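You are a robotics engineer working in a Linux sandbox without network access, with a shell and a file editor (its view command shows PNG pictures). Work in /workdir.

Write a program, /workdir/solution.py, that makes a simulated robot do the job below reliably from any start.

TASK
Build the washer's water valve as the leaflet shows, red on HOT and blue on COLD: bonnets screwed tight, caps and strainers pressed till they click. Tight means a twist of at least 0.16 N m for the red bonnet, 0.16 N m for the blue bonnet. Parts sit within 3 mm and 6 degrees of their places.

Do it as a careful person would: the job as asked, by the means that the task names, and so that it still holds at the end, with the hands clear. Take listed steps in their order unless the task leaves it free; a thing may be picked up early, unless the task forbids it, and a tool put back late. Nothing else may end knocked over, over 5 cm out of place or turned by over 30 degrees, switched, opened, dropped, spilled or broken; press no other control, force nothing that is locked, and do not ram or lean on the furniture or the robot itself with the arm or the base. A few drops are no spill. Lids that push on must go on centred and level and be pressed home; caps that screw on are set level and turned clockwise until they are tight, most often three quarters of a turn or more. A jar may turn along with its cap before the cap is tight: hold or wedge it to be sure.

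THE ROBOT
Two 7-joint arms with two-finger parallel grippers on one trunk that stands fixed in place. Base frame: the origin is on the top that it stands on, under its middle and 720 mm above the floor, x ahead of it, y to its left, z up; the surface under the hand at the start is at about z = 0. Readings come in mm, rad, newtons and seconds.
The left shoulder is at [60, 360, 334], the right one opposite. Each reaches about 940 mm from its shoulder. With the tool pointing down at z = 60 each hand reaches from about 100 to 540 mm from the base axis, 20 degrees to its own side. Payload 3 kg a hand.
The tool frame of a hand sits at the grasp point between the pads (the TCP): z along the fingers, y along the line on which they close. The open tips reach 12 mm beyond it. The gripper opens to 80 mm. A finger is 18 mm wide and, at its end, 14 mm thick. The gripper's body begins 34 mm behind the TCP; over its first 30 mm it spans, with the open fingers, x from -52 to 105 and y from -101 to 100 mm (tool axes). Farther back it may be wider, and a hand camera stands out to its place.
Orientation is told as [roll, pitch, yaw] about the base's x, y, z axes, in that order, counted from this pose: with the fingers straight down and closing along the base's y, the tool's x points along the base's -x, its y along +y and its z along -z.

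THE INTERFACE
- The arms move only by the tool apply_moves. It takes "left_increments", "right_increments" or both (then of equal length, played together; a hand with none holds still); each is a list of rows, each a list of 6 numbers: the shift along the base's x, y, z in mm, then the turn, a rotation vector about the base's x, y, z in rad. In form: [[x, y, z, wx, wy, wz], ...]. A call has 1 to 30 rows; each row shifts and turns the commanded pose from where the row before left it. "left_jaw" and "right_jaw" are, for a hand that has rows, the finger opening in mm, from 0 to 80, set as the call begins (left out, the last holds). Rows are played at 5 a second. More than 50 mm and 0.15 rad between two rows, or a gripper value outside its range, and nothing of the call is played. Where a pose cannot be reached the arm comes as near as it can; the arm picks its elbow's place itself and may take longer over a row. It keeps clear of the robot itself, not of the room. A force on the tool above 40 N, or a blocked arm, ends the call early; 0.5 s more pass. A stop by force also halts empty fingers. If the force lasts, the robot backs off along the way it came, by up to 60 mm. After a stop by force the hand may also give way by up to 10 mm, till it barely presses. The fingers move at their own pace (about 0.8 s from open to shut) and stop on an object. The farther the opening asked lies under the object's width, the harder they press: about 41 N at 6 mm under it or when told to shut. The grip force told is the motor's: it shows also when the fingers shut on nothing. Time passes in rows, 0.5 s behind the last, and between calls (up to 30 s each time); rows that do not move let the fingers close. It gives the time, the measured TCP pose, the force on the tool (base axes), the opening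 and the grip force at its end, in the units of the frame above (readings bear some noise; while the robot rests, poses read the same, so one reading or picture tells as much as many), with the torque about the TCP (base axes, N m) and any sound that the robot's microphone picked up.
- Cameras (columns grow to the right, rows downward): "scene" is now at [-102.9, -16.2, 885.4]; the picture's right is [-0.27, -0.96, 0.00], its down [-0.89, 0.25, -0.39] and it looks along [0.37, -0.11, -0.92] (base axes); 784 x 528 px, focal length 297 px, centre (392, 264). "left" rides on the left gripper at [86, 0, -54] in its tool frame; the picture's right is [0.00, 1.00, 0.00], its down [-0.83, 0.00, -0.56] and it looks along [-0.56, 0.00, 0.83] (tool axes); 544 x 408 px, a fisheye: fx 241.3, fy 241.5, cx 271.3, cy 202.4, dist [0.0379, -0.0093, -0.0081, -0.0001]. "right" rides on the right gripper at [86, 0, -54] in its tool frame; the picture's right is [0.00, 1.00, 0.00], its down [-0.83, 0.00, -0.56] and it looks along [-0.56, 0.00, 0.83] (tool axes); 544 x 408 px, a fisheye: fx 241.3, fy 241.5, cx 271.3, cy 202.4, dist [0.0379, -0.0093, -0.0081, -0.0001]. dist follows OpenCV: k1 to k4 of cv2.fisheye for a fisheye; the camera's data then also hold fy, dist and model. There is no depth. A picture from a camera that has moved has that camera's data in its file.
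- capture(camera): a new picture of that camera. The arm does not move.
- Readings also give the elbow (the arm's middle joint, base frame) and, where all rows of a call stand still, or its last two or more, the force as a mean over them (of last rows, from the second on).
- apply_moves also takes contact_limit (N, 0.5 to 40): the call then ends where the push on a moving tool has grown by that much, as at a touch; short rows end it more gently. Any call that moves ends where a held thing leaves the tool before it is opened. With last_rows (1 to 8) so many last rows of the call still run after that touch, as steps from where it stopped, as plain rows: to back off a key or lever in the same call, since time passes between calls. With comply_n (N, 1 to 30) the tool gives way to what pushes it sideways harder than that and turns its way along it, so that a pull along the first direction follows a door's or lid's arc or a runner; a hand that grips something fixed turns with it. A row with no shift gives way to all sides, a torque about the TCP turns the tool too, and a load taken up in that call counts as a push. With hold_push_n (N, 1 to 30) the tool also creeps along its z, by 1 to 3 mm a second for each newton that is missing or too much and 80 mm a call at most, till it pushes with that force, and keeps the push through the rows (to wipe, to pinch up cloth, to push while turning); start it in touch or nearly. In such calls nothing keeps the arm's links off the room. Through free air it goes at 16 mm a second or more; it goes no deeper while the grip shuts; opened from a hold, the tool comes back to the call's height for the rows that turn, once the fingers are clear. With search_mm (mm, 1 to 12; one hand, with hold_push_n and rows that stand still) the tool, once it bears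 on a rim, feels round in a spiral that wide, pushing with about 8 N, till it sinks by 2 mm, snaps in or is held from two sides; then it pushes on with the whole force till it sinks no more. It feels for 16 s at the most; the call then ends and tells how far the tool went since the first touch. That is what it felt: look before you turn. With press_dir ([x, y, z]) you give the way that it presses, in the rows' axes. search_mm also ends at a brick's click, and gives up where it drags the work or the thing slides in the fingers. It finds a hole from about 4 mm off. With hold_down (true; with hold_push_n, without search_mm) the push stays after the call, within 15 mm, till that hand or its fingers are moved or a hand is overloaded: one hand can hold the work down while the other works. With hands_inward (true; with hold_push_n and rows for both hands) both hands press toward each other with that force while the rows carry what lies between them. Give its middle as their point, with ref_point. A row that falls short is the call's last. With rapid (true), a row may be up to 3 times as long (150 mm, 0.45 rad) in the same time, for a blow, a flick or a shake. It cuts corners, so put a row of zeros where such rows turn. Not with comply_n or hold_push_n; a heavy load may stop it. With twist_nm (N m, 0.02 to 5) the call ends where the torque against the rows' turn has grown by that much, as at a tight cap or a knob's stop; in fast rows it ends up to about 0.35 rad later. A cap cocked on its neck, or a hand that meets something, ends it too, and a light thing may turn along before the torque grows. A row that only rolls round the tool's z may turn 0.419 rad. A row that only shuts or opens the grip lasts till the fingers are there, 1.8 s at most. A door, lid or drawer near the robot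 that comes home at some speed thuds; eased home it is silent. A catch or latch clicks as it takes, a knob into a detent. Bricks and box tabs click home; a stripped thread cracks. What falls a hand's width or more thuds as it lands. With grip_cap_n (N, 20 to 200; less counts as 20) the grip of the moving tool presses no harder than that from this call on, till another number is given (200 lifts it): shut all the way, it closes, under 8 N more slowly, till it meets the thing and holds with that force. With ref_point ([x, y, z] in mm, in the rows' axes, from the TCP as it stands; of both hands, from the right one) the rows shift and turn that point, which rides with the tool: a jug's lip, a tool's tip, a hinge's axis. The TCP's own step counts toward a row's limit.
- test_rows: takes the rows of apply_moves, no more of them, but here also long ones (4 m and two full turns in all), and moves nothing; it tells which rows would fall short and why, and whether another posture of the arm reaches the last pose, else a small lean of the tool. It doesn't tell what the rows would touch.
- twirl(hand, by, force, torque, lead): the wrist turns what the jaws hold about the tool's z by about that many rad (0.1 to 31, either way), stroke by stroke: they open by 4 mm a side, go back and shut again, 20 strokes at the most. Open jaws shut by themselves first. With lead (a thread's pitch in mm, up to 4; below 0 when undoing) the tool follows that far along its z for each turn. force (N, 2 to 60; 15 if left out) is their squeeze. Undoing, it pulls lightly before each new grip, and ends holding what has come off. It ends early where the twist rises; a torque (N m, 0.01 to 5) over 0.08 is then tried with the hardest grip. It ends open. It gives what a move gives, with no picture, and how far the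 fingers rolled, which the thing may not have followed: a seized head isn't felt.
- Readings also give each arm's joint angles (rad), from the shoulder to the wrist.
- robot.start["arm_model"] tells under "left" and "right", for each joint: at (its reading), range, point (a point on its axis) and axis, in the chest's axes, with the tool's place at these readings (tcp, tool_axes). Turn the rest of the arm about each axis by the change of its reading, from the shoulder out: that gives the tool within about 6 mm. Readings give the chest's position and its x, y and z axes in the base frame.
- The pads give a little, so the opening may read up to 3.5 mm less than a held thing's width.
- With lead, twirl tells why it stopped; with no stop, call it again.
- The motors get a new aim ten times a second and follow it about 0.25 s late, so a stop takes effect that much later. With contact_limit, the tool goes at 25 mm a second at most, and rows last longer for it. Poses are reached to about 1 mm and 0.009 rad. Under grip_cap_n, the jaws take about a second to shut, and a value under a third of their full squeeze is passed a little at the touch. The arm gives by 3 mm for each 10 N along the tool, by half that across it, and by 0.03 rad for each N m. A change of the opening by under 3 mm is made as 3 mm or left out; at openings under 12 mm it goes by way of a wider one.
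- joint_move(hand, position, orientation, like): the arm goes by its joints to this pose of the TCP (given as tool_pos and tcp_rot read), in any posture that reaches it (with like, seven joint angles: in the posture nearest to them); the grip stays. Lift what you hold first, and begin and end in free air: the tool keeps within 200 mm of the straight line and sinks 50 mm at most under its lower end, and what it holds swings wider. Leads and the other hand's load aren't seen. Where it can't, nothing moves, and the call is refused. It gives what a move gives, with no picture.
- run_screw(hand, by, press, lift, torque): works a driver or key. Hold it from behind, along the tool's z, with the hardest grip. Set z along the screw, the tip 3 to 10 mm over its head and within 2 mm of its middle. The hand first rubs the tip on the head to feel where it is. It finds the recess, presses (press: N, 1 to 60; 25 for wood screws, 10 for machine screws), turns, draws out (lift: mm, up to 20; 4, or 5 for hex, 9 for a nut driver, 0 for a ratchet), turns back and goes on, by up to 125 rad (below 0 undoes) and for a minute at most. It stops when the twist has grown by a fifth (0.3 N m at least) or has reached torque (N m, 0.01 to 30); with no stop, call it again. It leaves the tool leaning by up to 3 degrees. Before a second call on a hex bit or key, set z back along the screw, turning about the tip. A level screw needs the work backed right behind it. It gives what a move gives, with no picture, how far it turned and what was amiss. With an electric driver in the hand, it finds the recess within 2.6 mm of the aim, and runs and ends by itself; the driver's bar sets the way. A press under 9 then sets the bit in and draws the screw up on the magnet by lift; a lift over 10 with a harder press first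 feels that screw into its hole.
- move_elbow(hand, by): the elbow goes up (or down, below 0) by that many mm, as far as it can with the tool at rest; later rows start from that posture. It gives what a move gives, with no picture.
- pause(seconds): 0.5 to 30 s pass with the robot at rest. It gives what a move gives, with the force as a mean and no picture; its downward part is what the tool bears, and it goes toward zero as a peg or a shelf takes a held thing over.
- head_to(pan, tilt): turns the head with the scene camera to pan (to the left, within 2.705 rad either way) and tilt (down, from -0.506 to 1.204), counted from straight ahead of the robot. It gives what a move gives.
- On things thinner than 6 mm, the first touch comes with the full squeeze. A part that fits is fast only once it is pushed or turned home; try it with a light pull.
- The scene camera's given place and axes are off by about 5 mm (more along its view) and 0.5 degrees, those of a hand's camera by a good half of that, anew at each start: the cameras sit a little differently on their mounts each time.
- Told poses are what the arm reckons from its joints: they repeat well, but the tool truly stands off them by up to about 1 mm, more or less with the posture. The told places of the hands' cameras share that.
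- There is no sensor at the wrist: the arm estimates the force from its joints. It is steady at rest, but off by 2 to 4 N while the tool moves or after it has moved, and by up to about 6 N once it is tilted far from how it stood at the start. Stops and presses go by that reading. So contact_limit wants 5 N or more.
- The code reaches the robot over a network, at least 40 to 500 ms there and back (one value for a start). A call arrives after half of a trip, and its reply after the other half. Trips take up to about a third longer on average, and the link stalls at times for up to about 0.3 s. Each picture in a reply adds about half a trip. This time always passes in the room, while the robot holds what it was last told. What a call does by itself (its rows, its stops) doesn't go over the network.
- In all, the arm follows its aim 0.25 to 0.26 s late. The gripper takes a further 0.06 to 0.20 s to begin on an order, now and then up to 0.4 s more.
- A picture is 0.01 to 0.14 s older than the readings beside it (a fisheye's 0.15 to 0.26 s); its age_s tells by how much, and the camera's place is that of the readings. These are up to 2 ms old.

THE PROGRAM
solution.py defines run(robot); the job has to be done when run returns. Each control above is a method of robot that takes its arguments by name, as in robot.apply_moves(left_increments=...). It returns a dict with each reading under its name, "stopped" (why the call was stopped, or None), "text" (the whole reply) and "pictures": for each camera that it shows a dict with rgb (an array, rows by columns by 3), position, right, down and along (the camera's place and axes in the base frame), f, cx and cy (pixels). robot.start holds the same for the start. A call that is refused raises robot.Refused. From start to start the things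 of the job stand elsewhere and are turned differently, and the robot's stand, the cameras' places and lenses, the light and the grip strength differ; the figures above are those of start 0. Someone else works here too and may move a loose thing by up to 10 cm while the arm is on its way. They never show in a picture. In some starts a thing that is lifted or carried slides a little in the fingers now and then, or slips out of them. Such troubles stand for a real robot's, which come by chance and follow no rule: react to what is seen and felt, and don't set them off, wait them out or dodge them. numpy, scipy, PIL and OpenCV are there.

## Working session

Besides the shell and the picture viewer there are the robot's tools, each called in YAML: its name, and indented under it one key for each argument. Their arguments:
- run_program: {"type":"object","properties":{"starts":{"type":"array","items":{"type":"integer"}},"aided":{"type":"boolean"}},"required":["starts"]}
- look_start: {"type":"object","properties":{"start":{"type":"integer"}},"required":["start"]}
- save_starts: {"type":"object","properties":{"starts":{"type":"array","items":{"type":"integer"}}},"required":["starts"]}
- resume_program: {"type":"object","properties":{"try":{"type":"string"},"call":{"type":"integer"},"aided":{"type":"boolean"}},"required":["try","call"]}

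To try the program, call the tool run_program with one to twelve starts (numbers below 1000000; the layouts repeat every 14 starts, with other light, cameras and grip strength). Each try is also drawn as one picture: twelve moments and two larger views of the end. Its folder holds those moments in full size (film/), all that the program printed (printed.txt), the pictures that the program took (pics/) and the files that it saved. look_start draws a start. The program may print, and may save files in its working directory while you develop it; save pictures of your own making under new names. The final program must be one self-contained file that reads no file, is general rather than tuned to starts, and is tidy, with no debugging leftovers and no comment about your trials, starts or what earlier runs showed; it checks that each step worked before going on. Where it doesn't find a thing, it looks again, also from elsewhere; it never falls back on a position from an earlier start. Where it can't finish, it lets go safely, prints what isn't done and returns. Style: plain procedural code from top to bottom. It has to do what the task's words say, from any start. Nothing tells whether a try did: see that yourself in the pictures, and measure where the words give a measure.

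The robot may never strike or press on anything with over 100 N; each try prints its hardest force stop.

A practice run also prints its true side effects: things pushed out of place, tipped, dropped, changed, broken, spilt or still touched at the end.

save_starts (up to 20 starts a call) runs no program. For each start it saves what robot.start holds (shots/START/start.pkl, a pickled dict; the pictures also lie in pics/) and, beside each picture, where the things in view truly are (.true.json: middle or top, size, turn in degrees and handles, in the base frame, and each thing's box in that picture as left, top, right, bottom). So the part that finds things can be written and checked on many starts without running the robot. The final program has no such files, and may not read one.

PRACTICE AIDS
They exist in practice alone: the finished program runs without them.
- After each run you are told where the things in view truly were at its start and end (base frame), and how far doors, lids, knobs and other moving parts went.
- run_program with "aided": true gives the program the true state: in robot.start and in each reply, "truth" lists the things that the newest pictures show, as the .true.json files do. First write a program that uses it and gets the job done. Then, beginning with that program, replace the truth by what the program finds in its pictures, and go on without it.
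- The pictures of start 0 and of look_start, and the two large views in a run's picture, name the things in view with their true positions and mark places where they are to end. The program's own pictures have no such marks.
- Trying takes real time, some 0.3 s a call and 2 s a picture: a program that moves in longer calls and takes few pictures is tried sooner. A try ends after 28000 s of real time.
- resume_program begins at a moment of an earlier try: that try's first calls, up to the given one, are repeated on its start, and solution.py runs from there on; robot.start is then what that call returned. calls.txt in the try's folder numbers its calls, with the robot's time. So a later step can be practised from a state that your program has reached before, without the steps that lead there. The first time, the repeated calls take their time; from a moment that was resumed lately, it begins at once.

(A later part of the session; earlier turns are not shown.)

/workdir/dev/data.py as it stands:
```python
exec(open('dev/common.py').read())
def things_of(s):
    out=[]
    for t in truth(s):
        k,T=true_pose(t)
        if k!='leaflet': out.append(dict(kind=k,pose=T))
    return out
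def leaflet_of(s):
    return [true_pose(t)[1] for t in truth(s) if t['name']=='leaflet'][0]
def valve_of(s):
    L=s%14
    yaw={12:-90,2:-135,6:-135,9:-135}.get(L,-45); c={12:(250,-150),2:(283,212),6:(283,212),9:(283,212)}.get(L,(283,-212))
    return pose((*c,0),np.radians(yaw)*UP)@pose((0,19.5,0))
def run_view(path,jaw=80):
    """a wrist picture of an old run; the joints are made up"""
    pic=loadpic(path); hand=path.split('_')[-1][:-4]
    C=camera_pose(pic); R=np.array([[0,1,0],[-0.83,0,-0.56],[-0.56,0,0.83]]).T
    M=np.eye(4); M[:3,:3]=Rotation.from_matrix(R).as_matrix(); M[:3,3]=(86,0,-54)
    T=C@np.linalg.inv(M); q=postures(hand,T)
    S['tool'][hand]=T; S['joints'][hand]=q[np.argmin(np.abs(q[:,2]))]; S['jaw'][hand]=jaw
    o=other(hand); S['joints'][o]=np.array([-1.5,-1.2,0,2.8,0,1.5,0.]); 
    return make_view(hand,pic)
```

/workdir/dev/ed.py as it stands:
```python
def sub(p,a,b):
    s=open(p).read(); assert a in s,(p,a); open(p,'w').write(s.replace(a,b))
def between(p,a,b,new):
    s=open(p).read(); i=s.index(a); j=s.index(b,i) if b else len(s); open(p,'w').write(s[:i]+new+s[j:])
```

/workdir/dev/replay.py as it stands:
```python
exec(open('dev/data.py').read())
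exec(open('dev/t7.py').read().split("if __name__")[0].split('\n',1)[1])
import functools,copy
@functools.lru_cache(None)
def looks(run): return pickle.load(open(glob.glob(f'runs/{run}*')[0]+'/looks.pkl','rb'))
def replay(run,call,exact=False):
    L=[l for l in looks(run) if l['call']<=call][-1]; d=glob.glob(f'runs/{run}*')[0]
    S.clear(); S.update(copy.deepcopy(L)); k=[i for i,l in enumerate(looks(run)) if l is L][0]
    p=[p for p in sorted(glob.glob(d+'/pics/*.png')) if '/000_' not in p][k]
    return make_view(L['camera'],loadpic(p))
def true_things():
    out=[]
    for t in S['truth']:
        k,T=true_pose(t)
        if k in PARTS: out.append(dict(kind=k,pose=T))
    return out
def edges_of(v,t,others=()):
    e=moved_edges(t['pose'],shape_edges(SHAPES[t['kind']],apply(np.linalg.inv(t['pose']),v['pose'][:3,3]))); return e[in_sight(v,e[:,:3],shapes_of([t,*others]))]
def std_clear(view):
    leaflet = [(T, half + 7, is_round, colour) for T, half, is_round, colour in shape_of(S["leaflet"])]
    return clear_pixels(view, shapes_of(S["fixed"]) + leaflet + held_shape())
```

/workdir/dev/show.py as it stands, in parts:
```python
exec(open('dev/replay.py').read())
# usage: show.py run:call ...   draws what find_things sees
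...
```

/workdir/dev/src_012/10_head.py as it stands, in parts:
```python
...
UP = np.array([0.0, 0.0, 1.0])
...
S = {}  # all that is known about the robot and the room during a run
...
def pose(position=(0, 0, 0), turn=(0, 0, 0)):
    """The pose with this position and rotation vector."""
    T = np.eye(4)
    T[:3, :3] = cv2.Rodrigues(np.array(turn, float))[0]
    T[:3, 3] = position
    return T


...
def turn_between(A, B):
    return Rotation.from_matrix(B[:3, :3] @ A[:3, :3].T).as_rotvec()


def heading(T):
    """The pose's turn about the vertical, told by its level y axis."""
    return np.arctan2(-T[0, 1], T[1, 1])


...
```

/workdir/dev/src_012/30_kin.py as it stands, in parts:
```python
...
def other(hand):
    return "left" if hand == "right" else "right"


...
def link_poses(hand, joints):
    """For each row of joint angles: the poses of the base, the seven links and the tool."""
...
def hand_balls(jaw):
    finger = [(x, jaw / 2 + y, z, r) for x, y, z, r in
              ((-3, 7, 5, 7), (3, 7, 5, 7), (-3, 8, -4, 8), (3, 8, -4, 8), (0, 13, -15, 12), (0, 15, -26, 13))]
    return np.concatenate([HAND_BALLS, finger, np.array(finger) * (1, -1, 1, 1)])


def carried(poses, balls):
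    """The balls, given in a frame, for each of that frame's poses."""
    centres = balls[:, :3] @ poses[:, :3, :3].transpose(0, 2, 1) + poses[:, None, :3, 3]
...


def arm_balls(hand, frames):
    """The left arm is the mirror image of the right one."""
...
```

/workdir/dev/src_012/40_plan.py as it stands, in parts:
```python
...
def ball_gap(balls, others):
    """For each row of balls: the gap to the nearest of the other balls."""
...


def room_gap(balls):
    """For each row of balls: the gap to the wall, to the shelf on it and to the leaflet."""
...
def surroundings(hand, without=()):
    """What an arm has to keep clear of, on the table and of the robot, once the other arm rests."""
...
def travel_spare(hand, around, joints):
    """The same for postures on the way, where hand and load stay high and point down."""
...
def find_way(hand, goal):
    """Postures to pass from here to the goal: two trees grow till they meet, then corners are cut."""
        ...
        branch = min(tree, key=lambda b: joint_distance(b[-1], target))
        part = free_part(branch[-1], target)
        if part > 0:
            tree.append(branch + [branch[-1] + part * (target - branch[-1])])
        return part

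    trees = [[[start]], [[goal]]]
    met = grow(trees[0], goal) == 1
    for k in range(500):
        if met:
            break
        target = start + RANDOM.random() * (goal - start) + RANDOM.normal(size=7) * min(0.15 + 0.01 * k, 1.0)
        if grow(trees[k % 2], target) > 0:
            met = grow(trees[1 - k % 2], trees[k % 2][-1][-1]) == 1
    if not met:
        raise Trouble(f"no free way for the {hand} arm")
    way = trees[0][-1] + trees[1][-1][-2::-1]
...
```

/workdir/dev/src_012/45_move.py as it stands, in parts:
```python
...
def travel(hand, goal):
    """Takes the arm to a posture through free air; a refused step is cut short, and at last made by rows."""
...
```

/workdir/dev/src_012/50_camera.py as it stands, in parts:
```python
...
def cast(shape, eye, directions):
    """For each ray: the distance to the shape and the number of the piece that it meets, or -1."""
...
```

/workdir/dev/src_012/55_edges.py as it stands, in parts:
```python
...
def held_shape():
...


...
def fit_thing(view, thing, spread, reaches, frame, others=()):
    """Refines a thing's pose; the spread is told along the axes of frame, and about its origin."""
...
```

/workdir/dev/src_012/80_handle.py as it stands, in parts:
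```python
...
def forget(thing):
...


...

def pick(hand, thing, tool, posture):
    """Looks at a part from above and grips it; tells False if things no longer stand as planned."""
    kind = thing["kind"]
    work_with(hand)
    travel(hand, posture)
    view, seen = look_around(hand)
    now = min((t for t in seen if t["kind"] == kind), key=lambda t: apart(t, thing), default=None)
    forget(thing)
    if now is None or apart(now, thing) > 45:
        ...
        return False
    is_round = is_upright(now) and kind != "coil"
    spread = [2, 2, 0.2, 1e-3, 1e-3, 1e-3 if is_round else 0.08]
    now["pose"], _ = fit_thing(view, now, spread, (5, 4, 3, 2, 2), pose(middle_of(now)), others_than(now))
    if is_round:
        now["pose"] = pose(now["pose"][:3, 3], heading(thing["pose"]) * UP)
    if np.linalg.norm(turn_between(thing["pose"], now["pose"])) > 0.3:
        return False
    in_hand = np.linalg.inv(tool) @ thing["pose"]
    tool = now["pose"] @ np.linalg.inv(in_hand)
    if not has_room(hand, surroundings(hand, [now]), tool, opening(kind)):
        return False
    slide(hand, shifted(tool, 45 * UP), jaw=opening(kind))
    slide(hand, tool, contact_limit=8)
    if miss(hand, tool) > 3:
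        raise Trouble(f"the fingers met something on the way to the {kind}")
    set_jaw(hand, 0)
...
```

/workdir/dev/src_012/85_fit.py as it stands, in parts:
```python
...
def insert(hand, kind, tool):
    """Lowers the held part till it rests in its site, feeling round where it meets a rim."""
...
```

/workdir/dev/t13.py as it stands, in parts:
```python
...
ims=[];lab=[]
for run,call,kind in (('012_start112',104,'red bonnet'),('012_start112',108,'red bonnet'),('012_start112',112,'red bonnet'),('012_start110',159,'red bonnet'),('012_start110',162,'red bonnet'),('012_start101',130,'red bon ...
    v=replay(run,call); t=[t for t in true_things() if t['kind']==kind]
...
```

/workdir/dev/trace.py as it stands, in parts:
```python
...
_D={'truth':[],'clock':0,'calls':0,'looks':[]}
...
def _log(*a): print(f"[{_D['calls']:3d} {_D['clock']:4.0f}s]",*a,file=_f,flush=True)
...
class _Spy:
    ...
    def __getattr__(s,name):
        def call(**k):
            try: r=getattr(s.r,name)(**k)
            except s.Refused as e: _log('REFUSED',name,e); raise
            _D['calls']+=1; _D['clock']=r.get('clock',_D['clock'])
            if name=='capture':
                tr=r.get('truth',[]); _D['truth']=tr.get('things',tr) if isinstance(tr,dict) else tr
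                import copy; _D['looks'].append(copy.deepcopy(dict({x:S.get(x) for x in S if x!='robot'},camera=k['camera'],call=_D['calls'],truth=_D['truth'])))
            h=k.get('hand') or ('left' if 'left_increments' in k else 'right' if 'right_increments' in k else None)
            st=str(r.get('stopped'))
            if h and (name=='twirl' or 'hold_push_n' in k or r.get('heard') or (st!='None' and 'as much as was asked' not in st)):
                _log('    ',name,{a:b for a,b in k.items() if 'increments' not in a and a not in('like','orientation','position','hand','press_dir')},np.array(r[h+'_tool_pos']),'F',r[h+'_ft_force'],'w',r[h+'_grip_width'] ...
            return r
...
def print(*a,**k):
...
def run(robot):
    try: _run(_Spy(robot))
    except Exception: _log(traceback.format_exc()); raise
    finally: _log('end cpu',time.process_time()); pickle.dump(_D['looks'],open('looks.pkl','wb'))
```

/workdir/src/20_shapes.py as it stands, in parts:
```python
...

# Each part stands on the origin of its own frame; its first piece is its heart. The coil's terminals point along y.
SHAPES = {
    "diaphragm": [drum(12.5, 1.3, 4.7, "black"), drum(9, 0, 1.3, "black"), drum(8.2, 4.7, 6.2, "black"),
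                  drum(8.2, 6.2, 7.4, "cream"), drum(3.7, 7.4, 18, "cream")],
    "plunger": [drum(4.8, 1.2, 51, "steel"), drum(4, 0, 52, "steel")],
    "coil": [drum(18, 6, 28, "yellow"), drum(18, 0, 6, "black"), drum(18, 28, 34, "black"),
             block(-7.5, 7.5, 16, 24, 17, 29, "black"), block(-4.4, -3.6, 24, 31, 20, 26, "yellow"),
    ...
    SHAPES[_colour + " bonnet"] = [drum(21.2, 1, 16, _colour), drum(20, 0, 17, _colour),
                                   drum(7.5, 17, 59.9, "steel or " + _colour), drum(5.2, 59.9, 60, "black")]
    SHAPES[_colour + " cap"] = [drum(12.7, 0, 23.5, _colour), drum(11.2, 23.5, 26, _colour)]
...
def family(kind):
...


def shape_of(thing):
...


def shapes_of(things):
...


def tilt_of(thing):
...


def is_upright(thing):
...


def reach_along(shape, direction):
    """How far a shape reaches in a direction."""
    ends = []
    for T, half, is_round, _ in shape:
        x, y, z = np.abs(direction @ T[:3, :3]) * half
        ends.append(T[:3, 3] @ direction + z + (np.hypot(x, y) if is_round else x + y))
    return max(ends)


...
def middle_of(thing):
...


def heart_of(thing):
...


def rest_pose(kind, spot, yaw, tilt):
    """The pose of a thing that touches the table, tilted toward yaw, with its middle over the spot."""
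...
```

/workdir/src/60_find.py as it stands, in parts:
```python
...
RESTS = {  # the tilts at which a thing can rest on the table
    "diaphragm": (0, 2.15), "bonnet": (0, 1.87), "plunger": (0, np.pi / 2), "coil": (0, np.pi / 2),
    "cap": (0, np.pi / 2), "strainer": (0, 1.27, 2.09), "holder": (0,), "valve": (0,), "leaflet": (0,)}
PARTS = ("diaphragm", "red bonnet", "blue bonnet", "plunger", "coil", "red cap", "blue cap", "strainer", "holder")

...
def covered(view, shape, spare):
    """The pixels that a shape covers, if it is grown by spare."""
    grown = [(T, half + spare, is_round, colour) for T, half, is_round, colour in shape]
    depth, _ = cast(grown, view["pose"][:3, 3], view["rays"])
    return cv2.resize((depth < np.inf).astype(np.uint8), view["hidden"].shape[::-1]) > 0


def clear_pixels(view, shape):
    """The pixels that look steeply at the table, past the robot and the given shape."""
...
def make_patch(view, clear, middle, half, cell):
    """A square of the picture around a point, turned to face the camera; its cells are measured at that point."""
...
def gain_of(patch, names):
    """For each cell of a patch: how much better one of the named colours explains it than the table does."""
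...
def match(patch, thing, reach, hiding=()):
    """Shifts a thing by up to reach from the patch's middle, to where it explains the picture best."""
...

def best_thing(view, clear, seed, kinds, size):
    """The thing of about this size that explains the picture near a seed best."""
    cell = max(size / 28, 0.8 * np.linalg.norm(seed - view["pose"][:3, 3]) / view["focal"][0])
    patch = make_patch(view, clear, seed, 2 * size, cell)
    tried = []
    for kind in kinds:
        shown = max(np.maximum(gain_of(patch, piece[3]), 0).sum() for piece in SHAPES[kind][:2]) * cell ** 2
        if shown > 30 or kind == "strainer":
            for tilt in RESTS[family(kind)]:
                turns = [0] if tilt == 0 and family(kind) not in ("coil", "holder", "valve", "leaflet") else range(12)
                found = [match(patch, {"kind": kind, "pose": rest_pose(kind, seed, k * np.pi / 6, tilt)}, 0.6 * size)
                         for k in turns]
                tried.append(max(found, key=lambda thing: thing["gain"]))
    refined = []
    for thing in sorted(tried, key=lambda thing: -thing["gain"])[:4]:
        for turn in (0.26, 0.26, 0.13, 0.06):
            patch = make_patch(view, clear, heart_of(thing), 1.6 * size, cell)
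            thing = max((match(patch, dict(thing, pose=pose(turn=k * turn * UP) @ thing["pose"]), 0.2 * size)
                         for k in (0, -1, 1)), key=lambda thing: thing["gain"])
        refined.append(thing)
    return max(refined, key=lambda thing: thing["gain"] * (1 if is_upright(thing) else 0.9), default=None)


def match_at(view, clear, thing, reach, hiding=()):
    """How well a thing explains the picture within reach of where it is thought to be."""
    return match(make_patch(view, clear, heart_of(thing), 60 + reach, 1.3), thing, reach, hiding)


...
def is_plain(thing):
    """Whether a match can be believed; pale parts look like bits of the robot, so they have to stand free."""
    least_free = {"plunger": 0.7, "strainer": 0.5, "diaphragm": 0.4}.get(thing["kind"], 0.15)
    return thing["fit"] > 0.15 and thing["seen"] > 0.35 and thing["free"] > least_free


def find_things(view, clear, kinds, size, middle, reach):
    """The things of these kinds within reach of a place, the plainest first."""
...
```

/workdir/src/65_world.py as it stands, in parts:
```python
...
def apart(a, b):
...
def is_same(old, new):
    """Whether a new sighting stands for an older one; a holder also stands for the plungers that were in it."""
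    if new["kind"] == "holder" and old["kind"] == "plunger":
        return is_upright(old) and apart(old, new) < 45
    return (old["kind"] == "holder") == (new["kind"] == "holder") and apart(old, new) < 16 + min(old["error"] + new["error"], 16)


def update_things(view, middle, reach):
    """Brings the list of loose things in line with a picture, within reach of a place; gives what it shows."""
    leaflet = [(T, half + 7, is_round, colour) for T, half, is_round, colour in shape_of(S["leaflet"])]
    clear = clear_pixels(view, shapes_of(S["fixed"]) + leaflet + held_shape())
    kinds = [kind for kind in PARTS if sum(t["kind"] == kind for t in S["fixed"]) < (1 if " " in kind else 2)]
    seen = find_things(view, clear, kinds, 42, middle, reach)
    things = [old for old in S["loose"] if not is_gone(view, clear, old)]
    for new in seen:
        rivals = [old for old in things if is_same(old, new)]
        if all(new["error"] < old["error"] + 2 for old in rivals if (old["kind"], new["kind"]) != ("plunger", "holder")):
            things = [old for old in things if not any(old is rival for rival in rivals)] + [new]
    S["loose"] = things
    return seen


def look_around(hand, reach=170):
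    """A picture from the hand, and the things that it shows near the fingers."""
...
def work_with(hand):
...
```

View /workdir/a.png

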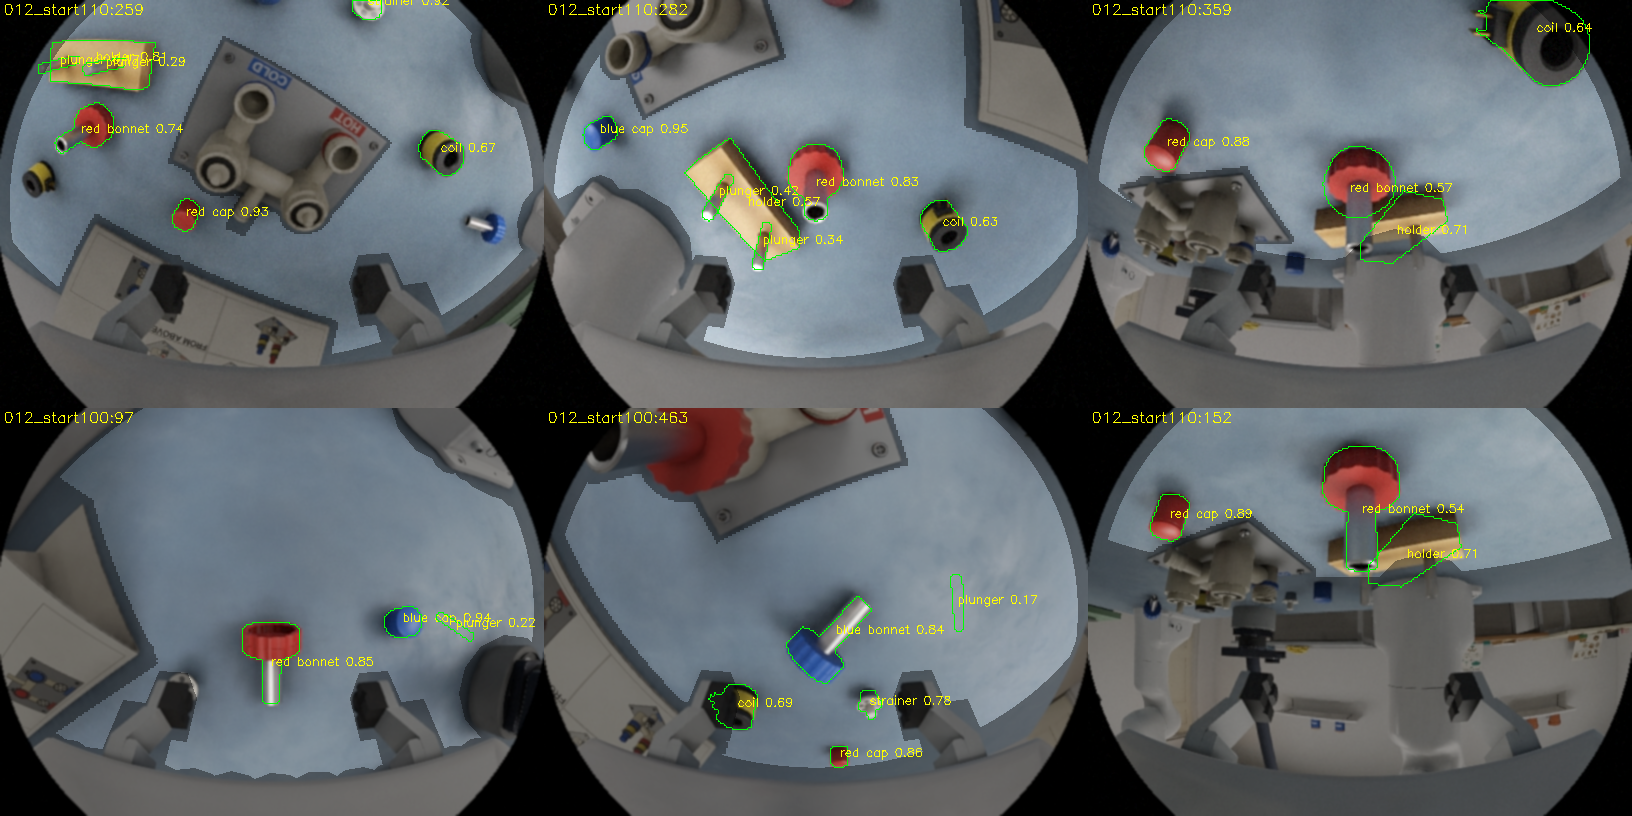

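```bash
cd /workdir && python3 - <<'E'
exec(open('dev/ed.py').read())
sub('src/20_shapes.py','"steel or " + _colour','"steel or gauze or " + _colour')
p='src/60_find.py'
between(p,'def best_thing','def match_at','''def polished(view, clear, thing, size):
    """A thing turned and shifted in ever smaller steps to explain the picture best."""
    for turn in (0.26, 0.26, 0.13, 0.06) if has_heading(thing) else (0, 0):
        patch = make_patch(view, clear, heart_of(thing), 1.6 * size, size / 28)
        thing = max((match(patch, dict(thing, pose=pose(turn=by * UP) @ thing["pose"]), 0.2 * size)
                     for by in {0, -turn, turn}), key=lambda thing: thing["gain"])
    return thing


def best_thing(view, clear, seed, kinds, size):
    """The thing of about this size that explains the picture near a seed best."""
    patch = make_patch(view, clear, seed, 2 * size, size / 24)
    tried = []
    for kind in kinds:
        shown = max(np.maximum(gain_of(patch, piece[3]), 0).sum() for piece in SHAPES[kind][:2]) * patch["cell"] ** 2
        for tilt in RESTS[family(kind)] if shown > 30 or kind == "strainer" else ():
            things = [{"kind": kind, "pose": rest_pose(kind, seed, k * np.pi / 6, tilt)} for k in range(12)]
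            found = [match(patch, thing, 0.6 * size) for thing in things[:12 if has_heading(things[0]) else 1]]
            tried.append(max(found, key=lambda thing: thing["gain"]))
    refined = [polished(view, clear, thing, size) for thing in sorted(tried, key=lambda thing: -thing["gain"])[:4]]
    return max(refined, key=lambda thing: thing["gain"] * (1 if is_upright(thing) else 0.9), default=None)


''')
sub(p,'''    least_free = {"plunger": 0.7, "strainer": 0.5, "diaphragm": 0.4}.get(thing["kind"], 0.15)
    return thing["fit"] > 0.15 and thing["seen"] > 0.35 and thing["free"] > least_free
''','''    least_free = {"plunger": 0.7, "strainer": 0.5, "diaphragm": 0.4}.get(thing["kind"], 0.15)
    return thing["fit"] > 0.3 and thing["seen"] > 0.35 and thing["free"] > least_free
''')
sub('src/20_shapes.py','''def reach_along(''','''def has_heading(thing):
    return not is_upright(thing) or thing["kind"] in ("coil", "holder", "valve", "leaflet")


def reach_along(''')
p='src/65_world.py'
sub(p,'''    return (old["kind"] == "holder") == (new["kind"] == "holder") and apart(old, new) < 16 + min(old["error"] + new["error"], 16)
''','''    if "holder" in (old["kind"], new["kind"]):
        return old["kind"] == new["kind"] and apart(old, new) < 70
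    return apart(old, new) < 16 + min(old["error"] + new["error"], 16)
''')
sub(p,'''    leaflet = [(T, half + 7, is_round, colour) for T, half, is_round, colour in shape_of(S["leaflet"])]
    clear = clear_pixels(view, shapes_of(S["fixed"]) + leaflet + held_shape())
    kinds''','''    clear = loose_pixels(view)
    kinds''')
sub(p,'def update_things','''def loose_pixels(view):
    """The pixels that may show loose things."""
    return clear_pixels(view, shapes_of(S["fixed"]) + grown(shape_of(S["leaflet"]), 7) + held_shape())


def update_things''')
sub('src/20_shapes.py','# Each part stands','''def grown(shape, by):
    return [(T, half + by, is_round, colour) for T, half, is_round, colour in shape]


# Each part stands''')
sub('src/60_find.py','''    grown = [(T, half + spare, is_round, colour) for T, half, is_round, colour in shape]
    depth, _ = cast(grown, view''','''    depth, _ = cast(grown(shape, spare), view''')
p='src/80_handle.py'
between(p,'def pick(','    in_hand = np.linalg.inv(tool) @ thing','''def sharpened(view, thing):
    """A loose part laid onto the picture's edges, with the share of its edges that is found."""
    spread = [2, 2, 0.2, 1e-3, 1e-3, 0.08 if has_heading(thing) else 1e-3]
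    others = [t for t in S["fixed"] + S["loose"] if t["kind"] != thing["kind"] or apart(t, thing) > 30]
    T, share = fit_thing(view, thing, spread, (5, 4, 3, 2, 2), pose(heart_of(thing)), others)
    return dict(thing, pose=T, share=share)


def look_closely(hand, thing):
    """A part as the hand's camera shows it now, or None; its former pose is tried along with the fresh sighting."""
    view, seen = look_around(hand)
    rivals = [new for new in seen if new["kind"] == thing["kind"] and apart(new, thing) < 45]
    if rivals and thing["pose"][2, 3] < 40:
        rivals.insert(0, dict(min(rivals, key=lambda new: apart(new, thing)), pose=thing["pose"]))
    now = max((sharpened(view, rival) for rival in rivals), key=lambda t: t["share"], default=None)
    forget(thing)
    if now:
        S["loose"] = [old for old in S["loose"] if not is_same(old, now)] + [now]
    return now


def pick(hand, thing, tool, posture):
    """Looks at a part from above and grips it; tells False if things no longer stand as planned."""
    kind = thing["kind"]
    work_with(hand)
    travel(hand, posture)
    now = look_closely(hand, thing)
    if now and not has_heading(now):
        now["pose"] = pose(now["pose"][:3, 3], heading(thing["pose"]) * UP)
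    if now is None or apart(now, thing) > 14 or np.linalg.norm(turn_between(thing["pose"], now["pose"])) > 0.3:
        return False
''')
sub(p,'''    if rivals and thing["pose"][2, 3] < 40:
        rivals.insert(0, dict(min(rivals, key=lambda new: apart(new, thing)), pose=thing["pose"]))
''','''    if thing["kind"] != "plunger":
        rivals += [new for new in [polished(view, loose_pixels(view), thing, 42)] if is_plain(new)]
''')
E
cat > dev/t16.py <<'E'
exec(open('dev/replay.py').read())
for run,call,kind in (('012_start112',104,'red bonnet'),('012_start112',108,'red bonnet'),('012_start112',112,'red bonnet'),('012_start110',159,'red bonnet'),('012_start110',152,'red bonnet'),('012_start110',359,'red bonnet'),('012_start101',130,'red bonnet'),('012_start100',260,'blue bonnet'),('012_start100',184,'blue bonnet')):
    v=replay(run,call); t=[t for t in true_things() if t['kind']==kind][0]; clear=loose_pixels(v); t0=time.time()
    F=[f for f in find_things(v,clear,PARTS,42,middle_of(t),50) if f['kind']==kind]; t1=time.time()
    F+=[polished(v,clear,t,42)]
    F+=[polished(v,clear,dict(kind=kind,pose=rest_pose(kind,middle_of(t),y,ti)),42) for y,ti in ((heading(t['pose'])+np.pi,1.87),(0,0))]
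    print(run,call,f'{t1-t0:.1f}s',' | '.join(f"tilt {tilt_of(f):.1f} dy {np.degrees(heading(f['pose'])-heading(t['pose'])):.0f} d {apart(f,t):.1f} fit {f['fit']:.2f} sh {f['share']:.2f}" for f in [sharpened(v,f) for f in F]))
E
python3 dev/t16.py; grep -n -B3 -A3 "no free way" runs/012_start100*/log.txt | cut -c1-200; tail -5 runs/012_start100*/log.txt | cut -c1-200
```

```text
012_start112 104 0.4s tilt 1.9 dy -1 d 1.6 fit 0.67 sh 0.59 | tilt 1.9 dy -1 d 1.9 fit 0.67 sh 0.56 | tilt 1.9 dy -215 d 39.4 fit 0.63 sh 0.49 | tilt 0.0 dy -176 d 27.7 fit 0.27 sh 0.22
012_start112 108 0.2s tilt 1.9 dy -20 d 6.4 fit 0.83 sh 0.68 | tilt 1.9 dy -351 d 3.5 fit 0.83 sh 0.69 | tilt 1.9 dy -203 d 34.4 fit 0.54 sh 0.32 | tilt 0.0 dy -176 d 7.2 fit 0.67 sh 0.15
012_start112 112 0.9s tilt 1.9 dy -2 d 0.9 fit 0.84 sh 0.75 | tilt 1.9 dy -2 d 0.9 fit 0.85 sh 0.68 | tilt 1.9 dy -164 d 40.2 fit 0.53 sh 0.38 | tilt 0.0 dy -176 d 28.5 fit 0.35 sh 0.07
012_start110 159 0.4s tilt 0.0 dy 15 d 0.6 fit 0.85 sh 0.82 | tilt 0.0 dy 0 d 0.7 fit 0.84 sh 0.82 | tilt 1.9 dy 164 d 23.5 fit 0.51 sh 0.29 | tilt 0.0 dy 15 d 0.5 fit 0.84 sh 0.83
012_start110 152 1.5s tilt 0.0 dy 15 d 0.7 fit 0.64 sh 0.78 | tilt 0.0 dy -0 d 0.7 fit 0.63 sh 0.76 | tilt 1.9 dy 165 d 9.8 fit 0.39 sh 0.43 | tilt 0.0 dy 15 d 0.7 fit 0.63 sh 0.78
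012_start110 359 2.9s tilt 0.0 dy 13 d 0.6 fit 0.69 sh 0.86 | tilt 0.0 dy -0 d 0.6 fit 0.68 sh 0.84 | tilt 1.9 dy 152 d 12.7 fit 0.56 sh 0.27 | tilt 0.0 dy 13 d 0.6 fit 0.68 sh 0.85
012_start101 130 0.5s tilt 1.9 dy 0 d 1.3 fit 0.76 sh 0.76 | tilt 1.9 dy 0 d 1.4 fit 0.75 sh 0.72 | tilt 1.9 dy 215 d 40.6 fit 0.61 sh 0.60 | tilt 0.0 dy 38 d 28.4 fit 0.20 sh 0.25
012_start100 260 0.4s tilt 1.9 dy -0 d 1.8 fit 0.78 sh 0.77 | tilt 1.9 dy -0 d 1.8 fit 0.77 sh 0.77 | tilt 1.9 dy -156 d 43.2 fit 0.68 sh 0.71 | tilt 0.0 dy -176 d 27.8 fit 0.27 sh 0.17
012_start100 184 0.4s tilt 1.9 dy -312 d 15.6 fit 0.86 sh 0.76 | tilt 1.9 dy -1 d 0.7 fit 0.84 sh 0.82 | tilt 1.9 dy -173 d 38.3 fit 0.58 sh 0.23 | tilt 0.0 dy -176 d 9.6 fit 0.79 sh 0.07
126-[317  880s]   pick blue bonnet right [423.5 334.2  17.5] lean 0.70 tilt 1.87
127-[326  902s]   NOT AS PLANNED w 80.2
128-[326  902s]   pick blue bonnet left [361.3 352.5  17.1] lean -0.40 tilt 1.87
129:[326  902s] PRINT no free way for the right arm; trying again
130-[326  902s] RECOVER
131-[329  921s]   pick blue bonnet left [361.3 352.5  17.1] lean -0.40 tilt 1.87
132-[338  948s]   NOT AS PLANNED w 80.2
--
156-[404 1115s]   pick blue bonnet right [458.4 302.6  17.1] lean -0.40 tilt 1.87
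157-[408 1128s]   NOT AS PLANNED w 80.2
158-[408 1128s]   pick blue bonnet left [420.4 352.6  17.1] lean -0.40 tilt 1.87
159:[408 1128s] PRINT no free way for the right arm; trying again
160-[408 1128s] RECOVER
161-[411 1145s]   pick blue bonnet left [420.4 351.9  17.1] lean -0.40 tilt 1.87
162-[419 1168s]   NOT AS PLANNED w 80.2
[563 1492s]     fit blue bonnet moved [ 0.3 -3.6 -0. ] [0.  0.  7.6] share 0.58 true-est [-12.5  -0.3  13.8] tilt 0 yaw 45.0 est yaw 8 tilt 107
[566 1501s] PRINT the fingers shut beside the blue bonnet; trying again
[566 1501s] PRINT Stopped: the blue bonnet could not be fitted.
[566 1501s] PRINT Not done: bonnet on the blue side, plunger on the red side, plunger on the blue side, coil on the red side, coil on the blue side, cap on the red side, cap on the blue side, strainer
[566 1501s] end cpu 509.465085422
```

```bash
cd /workdir && sed -i 's/key=lambda t: t\["share"\], default=None)/key=lambda t: t["share"] * t["gain"], default=None)/' src/80_handle.py && cat > dev/t17.py <<'E'
exec(open('dev/replay.py').read())
for call in (326,408):
    v=replay('012_start100',call); h=S['working']; print(h,S['joints'][h],S['rest'][h], S['joints'][other(h)])
    around=surroundings(h); line=np.linspace(S['joints'][h],S['rest'][h],21)
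    fr=link_poses(h,line); balls=carried(fr[:,8],hand_balls(80)); ab=arm_balls(h,fr)[:,9:]
    print('spare',travel_spare(h,around,line).round())
    print('room ',room_gap(balls).round(),'\nrobot',ball_gap(balls,around['robot']).round(),'\narm room',room_gap(ab).round(),'\narm robot',ball_gap(ab,around['robot']).round(),'\nlow',(balls[...,2]-balls[...,3]).min(1).round())
    print(fr[::4,8,:3,3].round())
    for k in range(4):
        t0=time.time()
        try: print(len(find_way(h,S['rest'][h])),round(time.time()-t0,1))
        except Trouble as e: print(e,time.time()-t0)
E
python3 dev/t17.py
```

```text
right [0.87 1.21 0.14 0.83 0.6  1.26 1.22] [ 0.39 -0.9   0.    2.8   0.    1.24 -0.8 ] [-1.67 -0.3  -0.02  2.6  -0.01  0.84 -0.8 ]
spare [ 10.  26.  26.  26.  26.  26.  26.  26.  10.  -9. -24. -36. -44. -48. -48. -45. -37. -26. -11.   5.  21.]
room  [177. 173. 165. 155. 144. 132. 119. 107.  95.  91.  95. 101.  94.  99.  96.  86.  79.  74.  72.  71.  73.] 
robot [198. 195. 198. 205. 216. 233. 253. 277. 296. 305. 317. 330. 342. 354. 363. 374. 377. 363. 352. 344. 336.] 
arm room [135. 152. 160. 160. 138. 108.  81.  57.  35.  16.   1. -11. -19. -23. -23. -20. -12.  -1.  14.  30.  46.] 
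arm robot [198. 211. 225. 235. 234. 233. 232. 231. 230. 229. 229. 228. 227. 227. 226. 226. 225. 225. 225. 224. 224.] 
low [ 80. 110. 139. 168. 196. 223. 248. 272. 294. 313. 330. 345. 356. 365. 370. 372. 370. 365. 356. 345. 330.]
[[ 424.  334.   93.]
 [ 475.  253.  218.]
 [ 488.  130.  319.]
 [ 459.  -12.  378.]
 [ 397. -146.  387.]
 [ 320. -252.  342.]]
5 1.7
6 2.1
5 4.2
3 1.1
right [ 0.95  1.02  0.01  1.13  0.47  1.   -1.74] [ 0.39 -0.9   0.    2.8   0.    1.24 -0.8 ] [-1.64 -0.3  -0.04  2.6  -0.02  0.84 -0.79]
spare [ 10.  26.  26.  26.  26.  26.  26.  16.  -2. -17. -28. -37. -43. -46. -45. -41. -33. -22.  -8.   8.  21.]
room  [ 97.  93.  89.  84.  78.  72.  66.  65.  68.  88. 101.  95.  89.  94.  98.  99.  91.  84.  79.  75.  73.] 
robot [266. 268. 272. 277. 285. 295. 308. 322. 337. 353. 366. 379. 390. 397. 391. 381. 371. 361. 352. 343. 336.] 
arm room [167. 166. 163. 135. 109.  85.  62.  41.  23.   8.  -3. -12. -18. -21. -20. -16.  -8.   3.  17.  33.  46.] 
arm robot [169. 186. 204. 225. 236. 235. 234. 233. 232. 231. 230. 229. 228. 227. 227. 226. 226. 225. 225. 224. 224.] 
low [ 80. 113. 144. 174. 203. 230. 254. 277. 297. 315. 330. 343. 352. 359. 363. 364. 363. 358. 351. 342. 330.]
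[[ 458.  303.   93.]
 [ 499.  209.  218.]
 [ 499.   88.  313.]
 [ 460.  -40.  368.]
 [ 394. -157.  377.]
 [ 320. -252.  342.]]
6 1.1
4 1.4
4 1.3
3 1.3
```

```bash
cd /workdir && sed -i 's/for k in range(500):/for k in range(1500):/' src/40_plan.py && python3 - <<'E'
exec(open('dev/ed.py').read())
sub('dev/trace.py',"            _D['calls']+=1;","            if _D['clock']>1900: raise SystemExit\n            _D['calls']+=1;")
sub('dev/trace.py',"    except Exception: _log(traceback.format_exc()); raise","    except SystemExit: _log('TOO LONG')\n    except Exception: _log(traceback.format_exc()); raise")
E
cat src/*.py dev/trace.py > solution.py && python3 -c "import solution" && rm -f log.txt; cat dev/t11.py | head -30
```

```text
exec(open('dev/t9.py').read().split("if __name__")[0])
for run in sys.argv[1:]:
    s=int(run.split('start')[1]); d=start(s)
    first=make_view('scene',d['pictures']['scene']); print(run,find_stage(first),(S['leaflet']['pose']-leaflet_of(s))[:2,3],np.degrees(turn_between(leaflet_of(s),S['leaflet']['pose'])[2]))
    P=[p for p in sorted(glob.glob(f'runs/{run}/pics/*t.png')) if '000_' not in p][:4]
    views=[run_view(p) for p in P]; valve=S['fixed'][0]['pose']; hand=views[0]['camera']
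    t0=time.time()
    seen = [best_thing(view, clear_pixels(view, shape_of(S["leaflet"])), valve[:3, 3], ["valve"], 90) for view in views]
    offsets = [np.r_[t["pose"][:3, 3] - valve[:3, 3], turn_between(valve, t["pose"])] for t in seen if t]
    print(np.array(offsets)[:,[0,1,5]].ravel(),[round(t['fit'],2) for t in seen])
    mount, fitted, share = calibrate(views, nudged(valve, np.median(offsets or [np.zeros(6)], 0)))
    print(mount[:3,3],fitted[:3,3],np.degrees(heading(fitted)),share,time.time()-t0)
    shift=fitted[:3,3]-S['middle']; S['fixed'][0]['pose']=fitted; S['leaflet']['pose']=shifted(S['leaflet']['pose'],shift); S['table']=shifted(S['table'],shift)
    print('leaflet',(S['leaflet']['pose']-leaflet_of(s))[:2,3])
    def show(tag):
        tr=things_of(s); out=[]
        for t in S['loose']:
            c=min([x for x in tr if (x['kind']=='holder')==(t['kind']=='holder')] or tr,key=lambda x:apart(x,t))
            out.append(f"{t['kind'][:6]}{'' if c['kind']==t['kind'] else '!'+c['kind']}:{apart(c,t):.0f}/{t['error']:.0f}/{t['fit']:.1f}")
        print(tag,len(out),' '.join(sorted(out)))
    update_things(dict(first,pose=shifted(first['pose'],shift)),S['table'][:3,3],750); show('scene')
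    for v in views:
        t0=time.time(); update_things(dict(v,pose=v['told']@mount),S['middle'],330); show(f'{time.time()-t0:.1f}')
```

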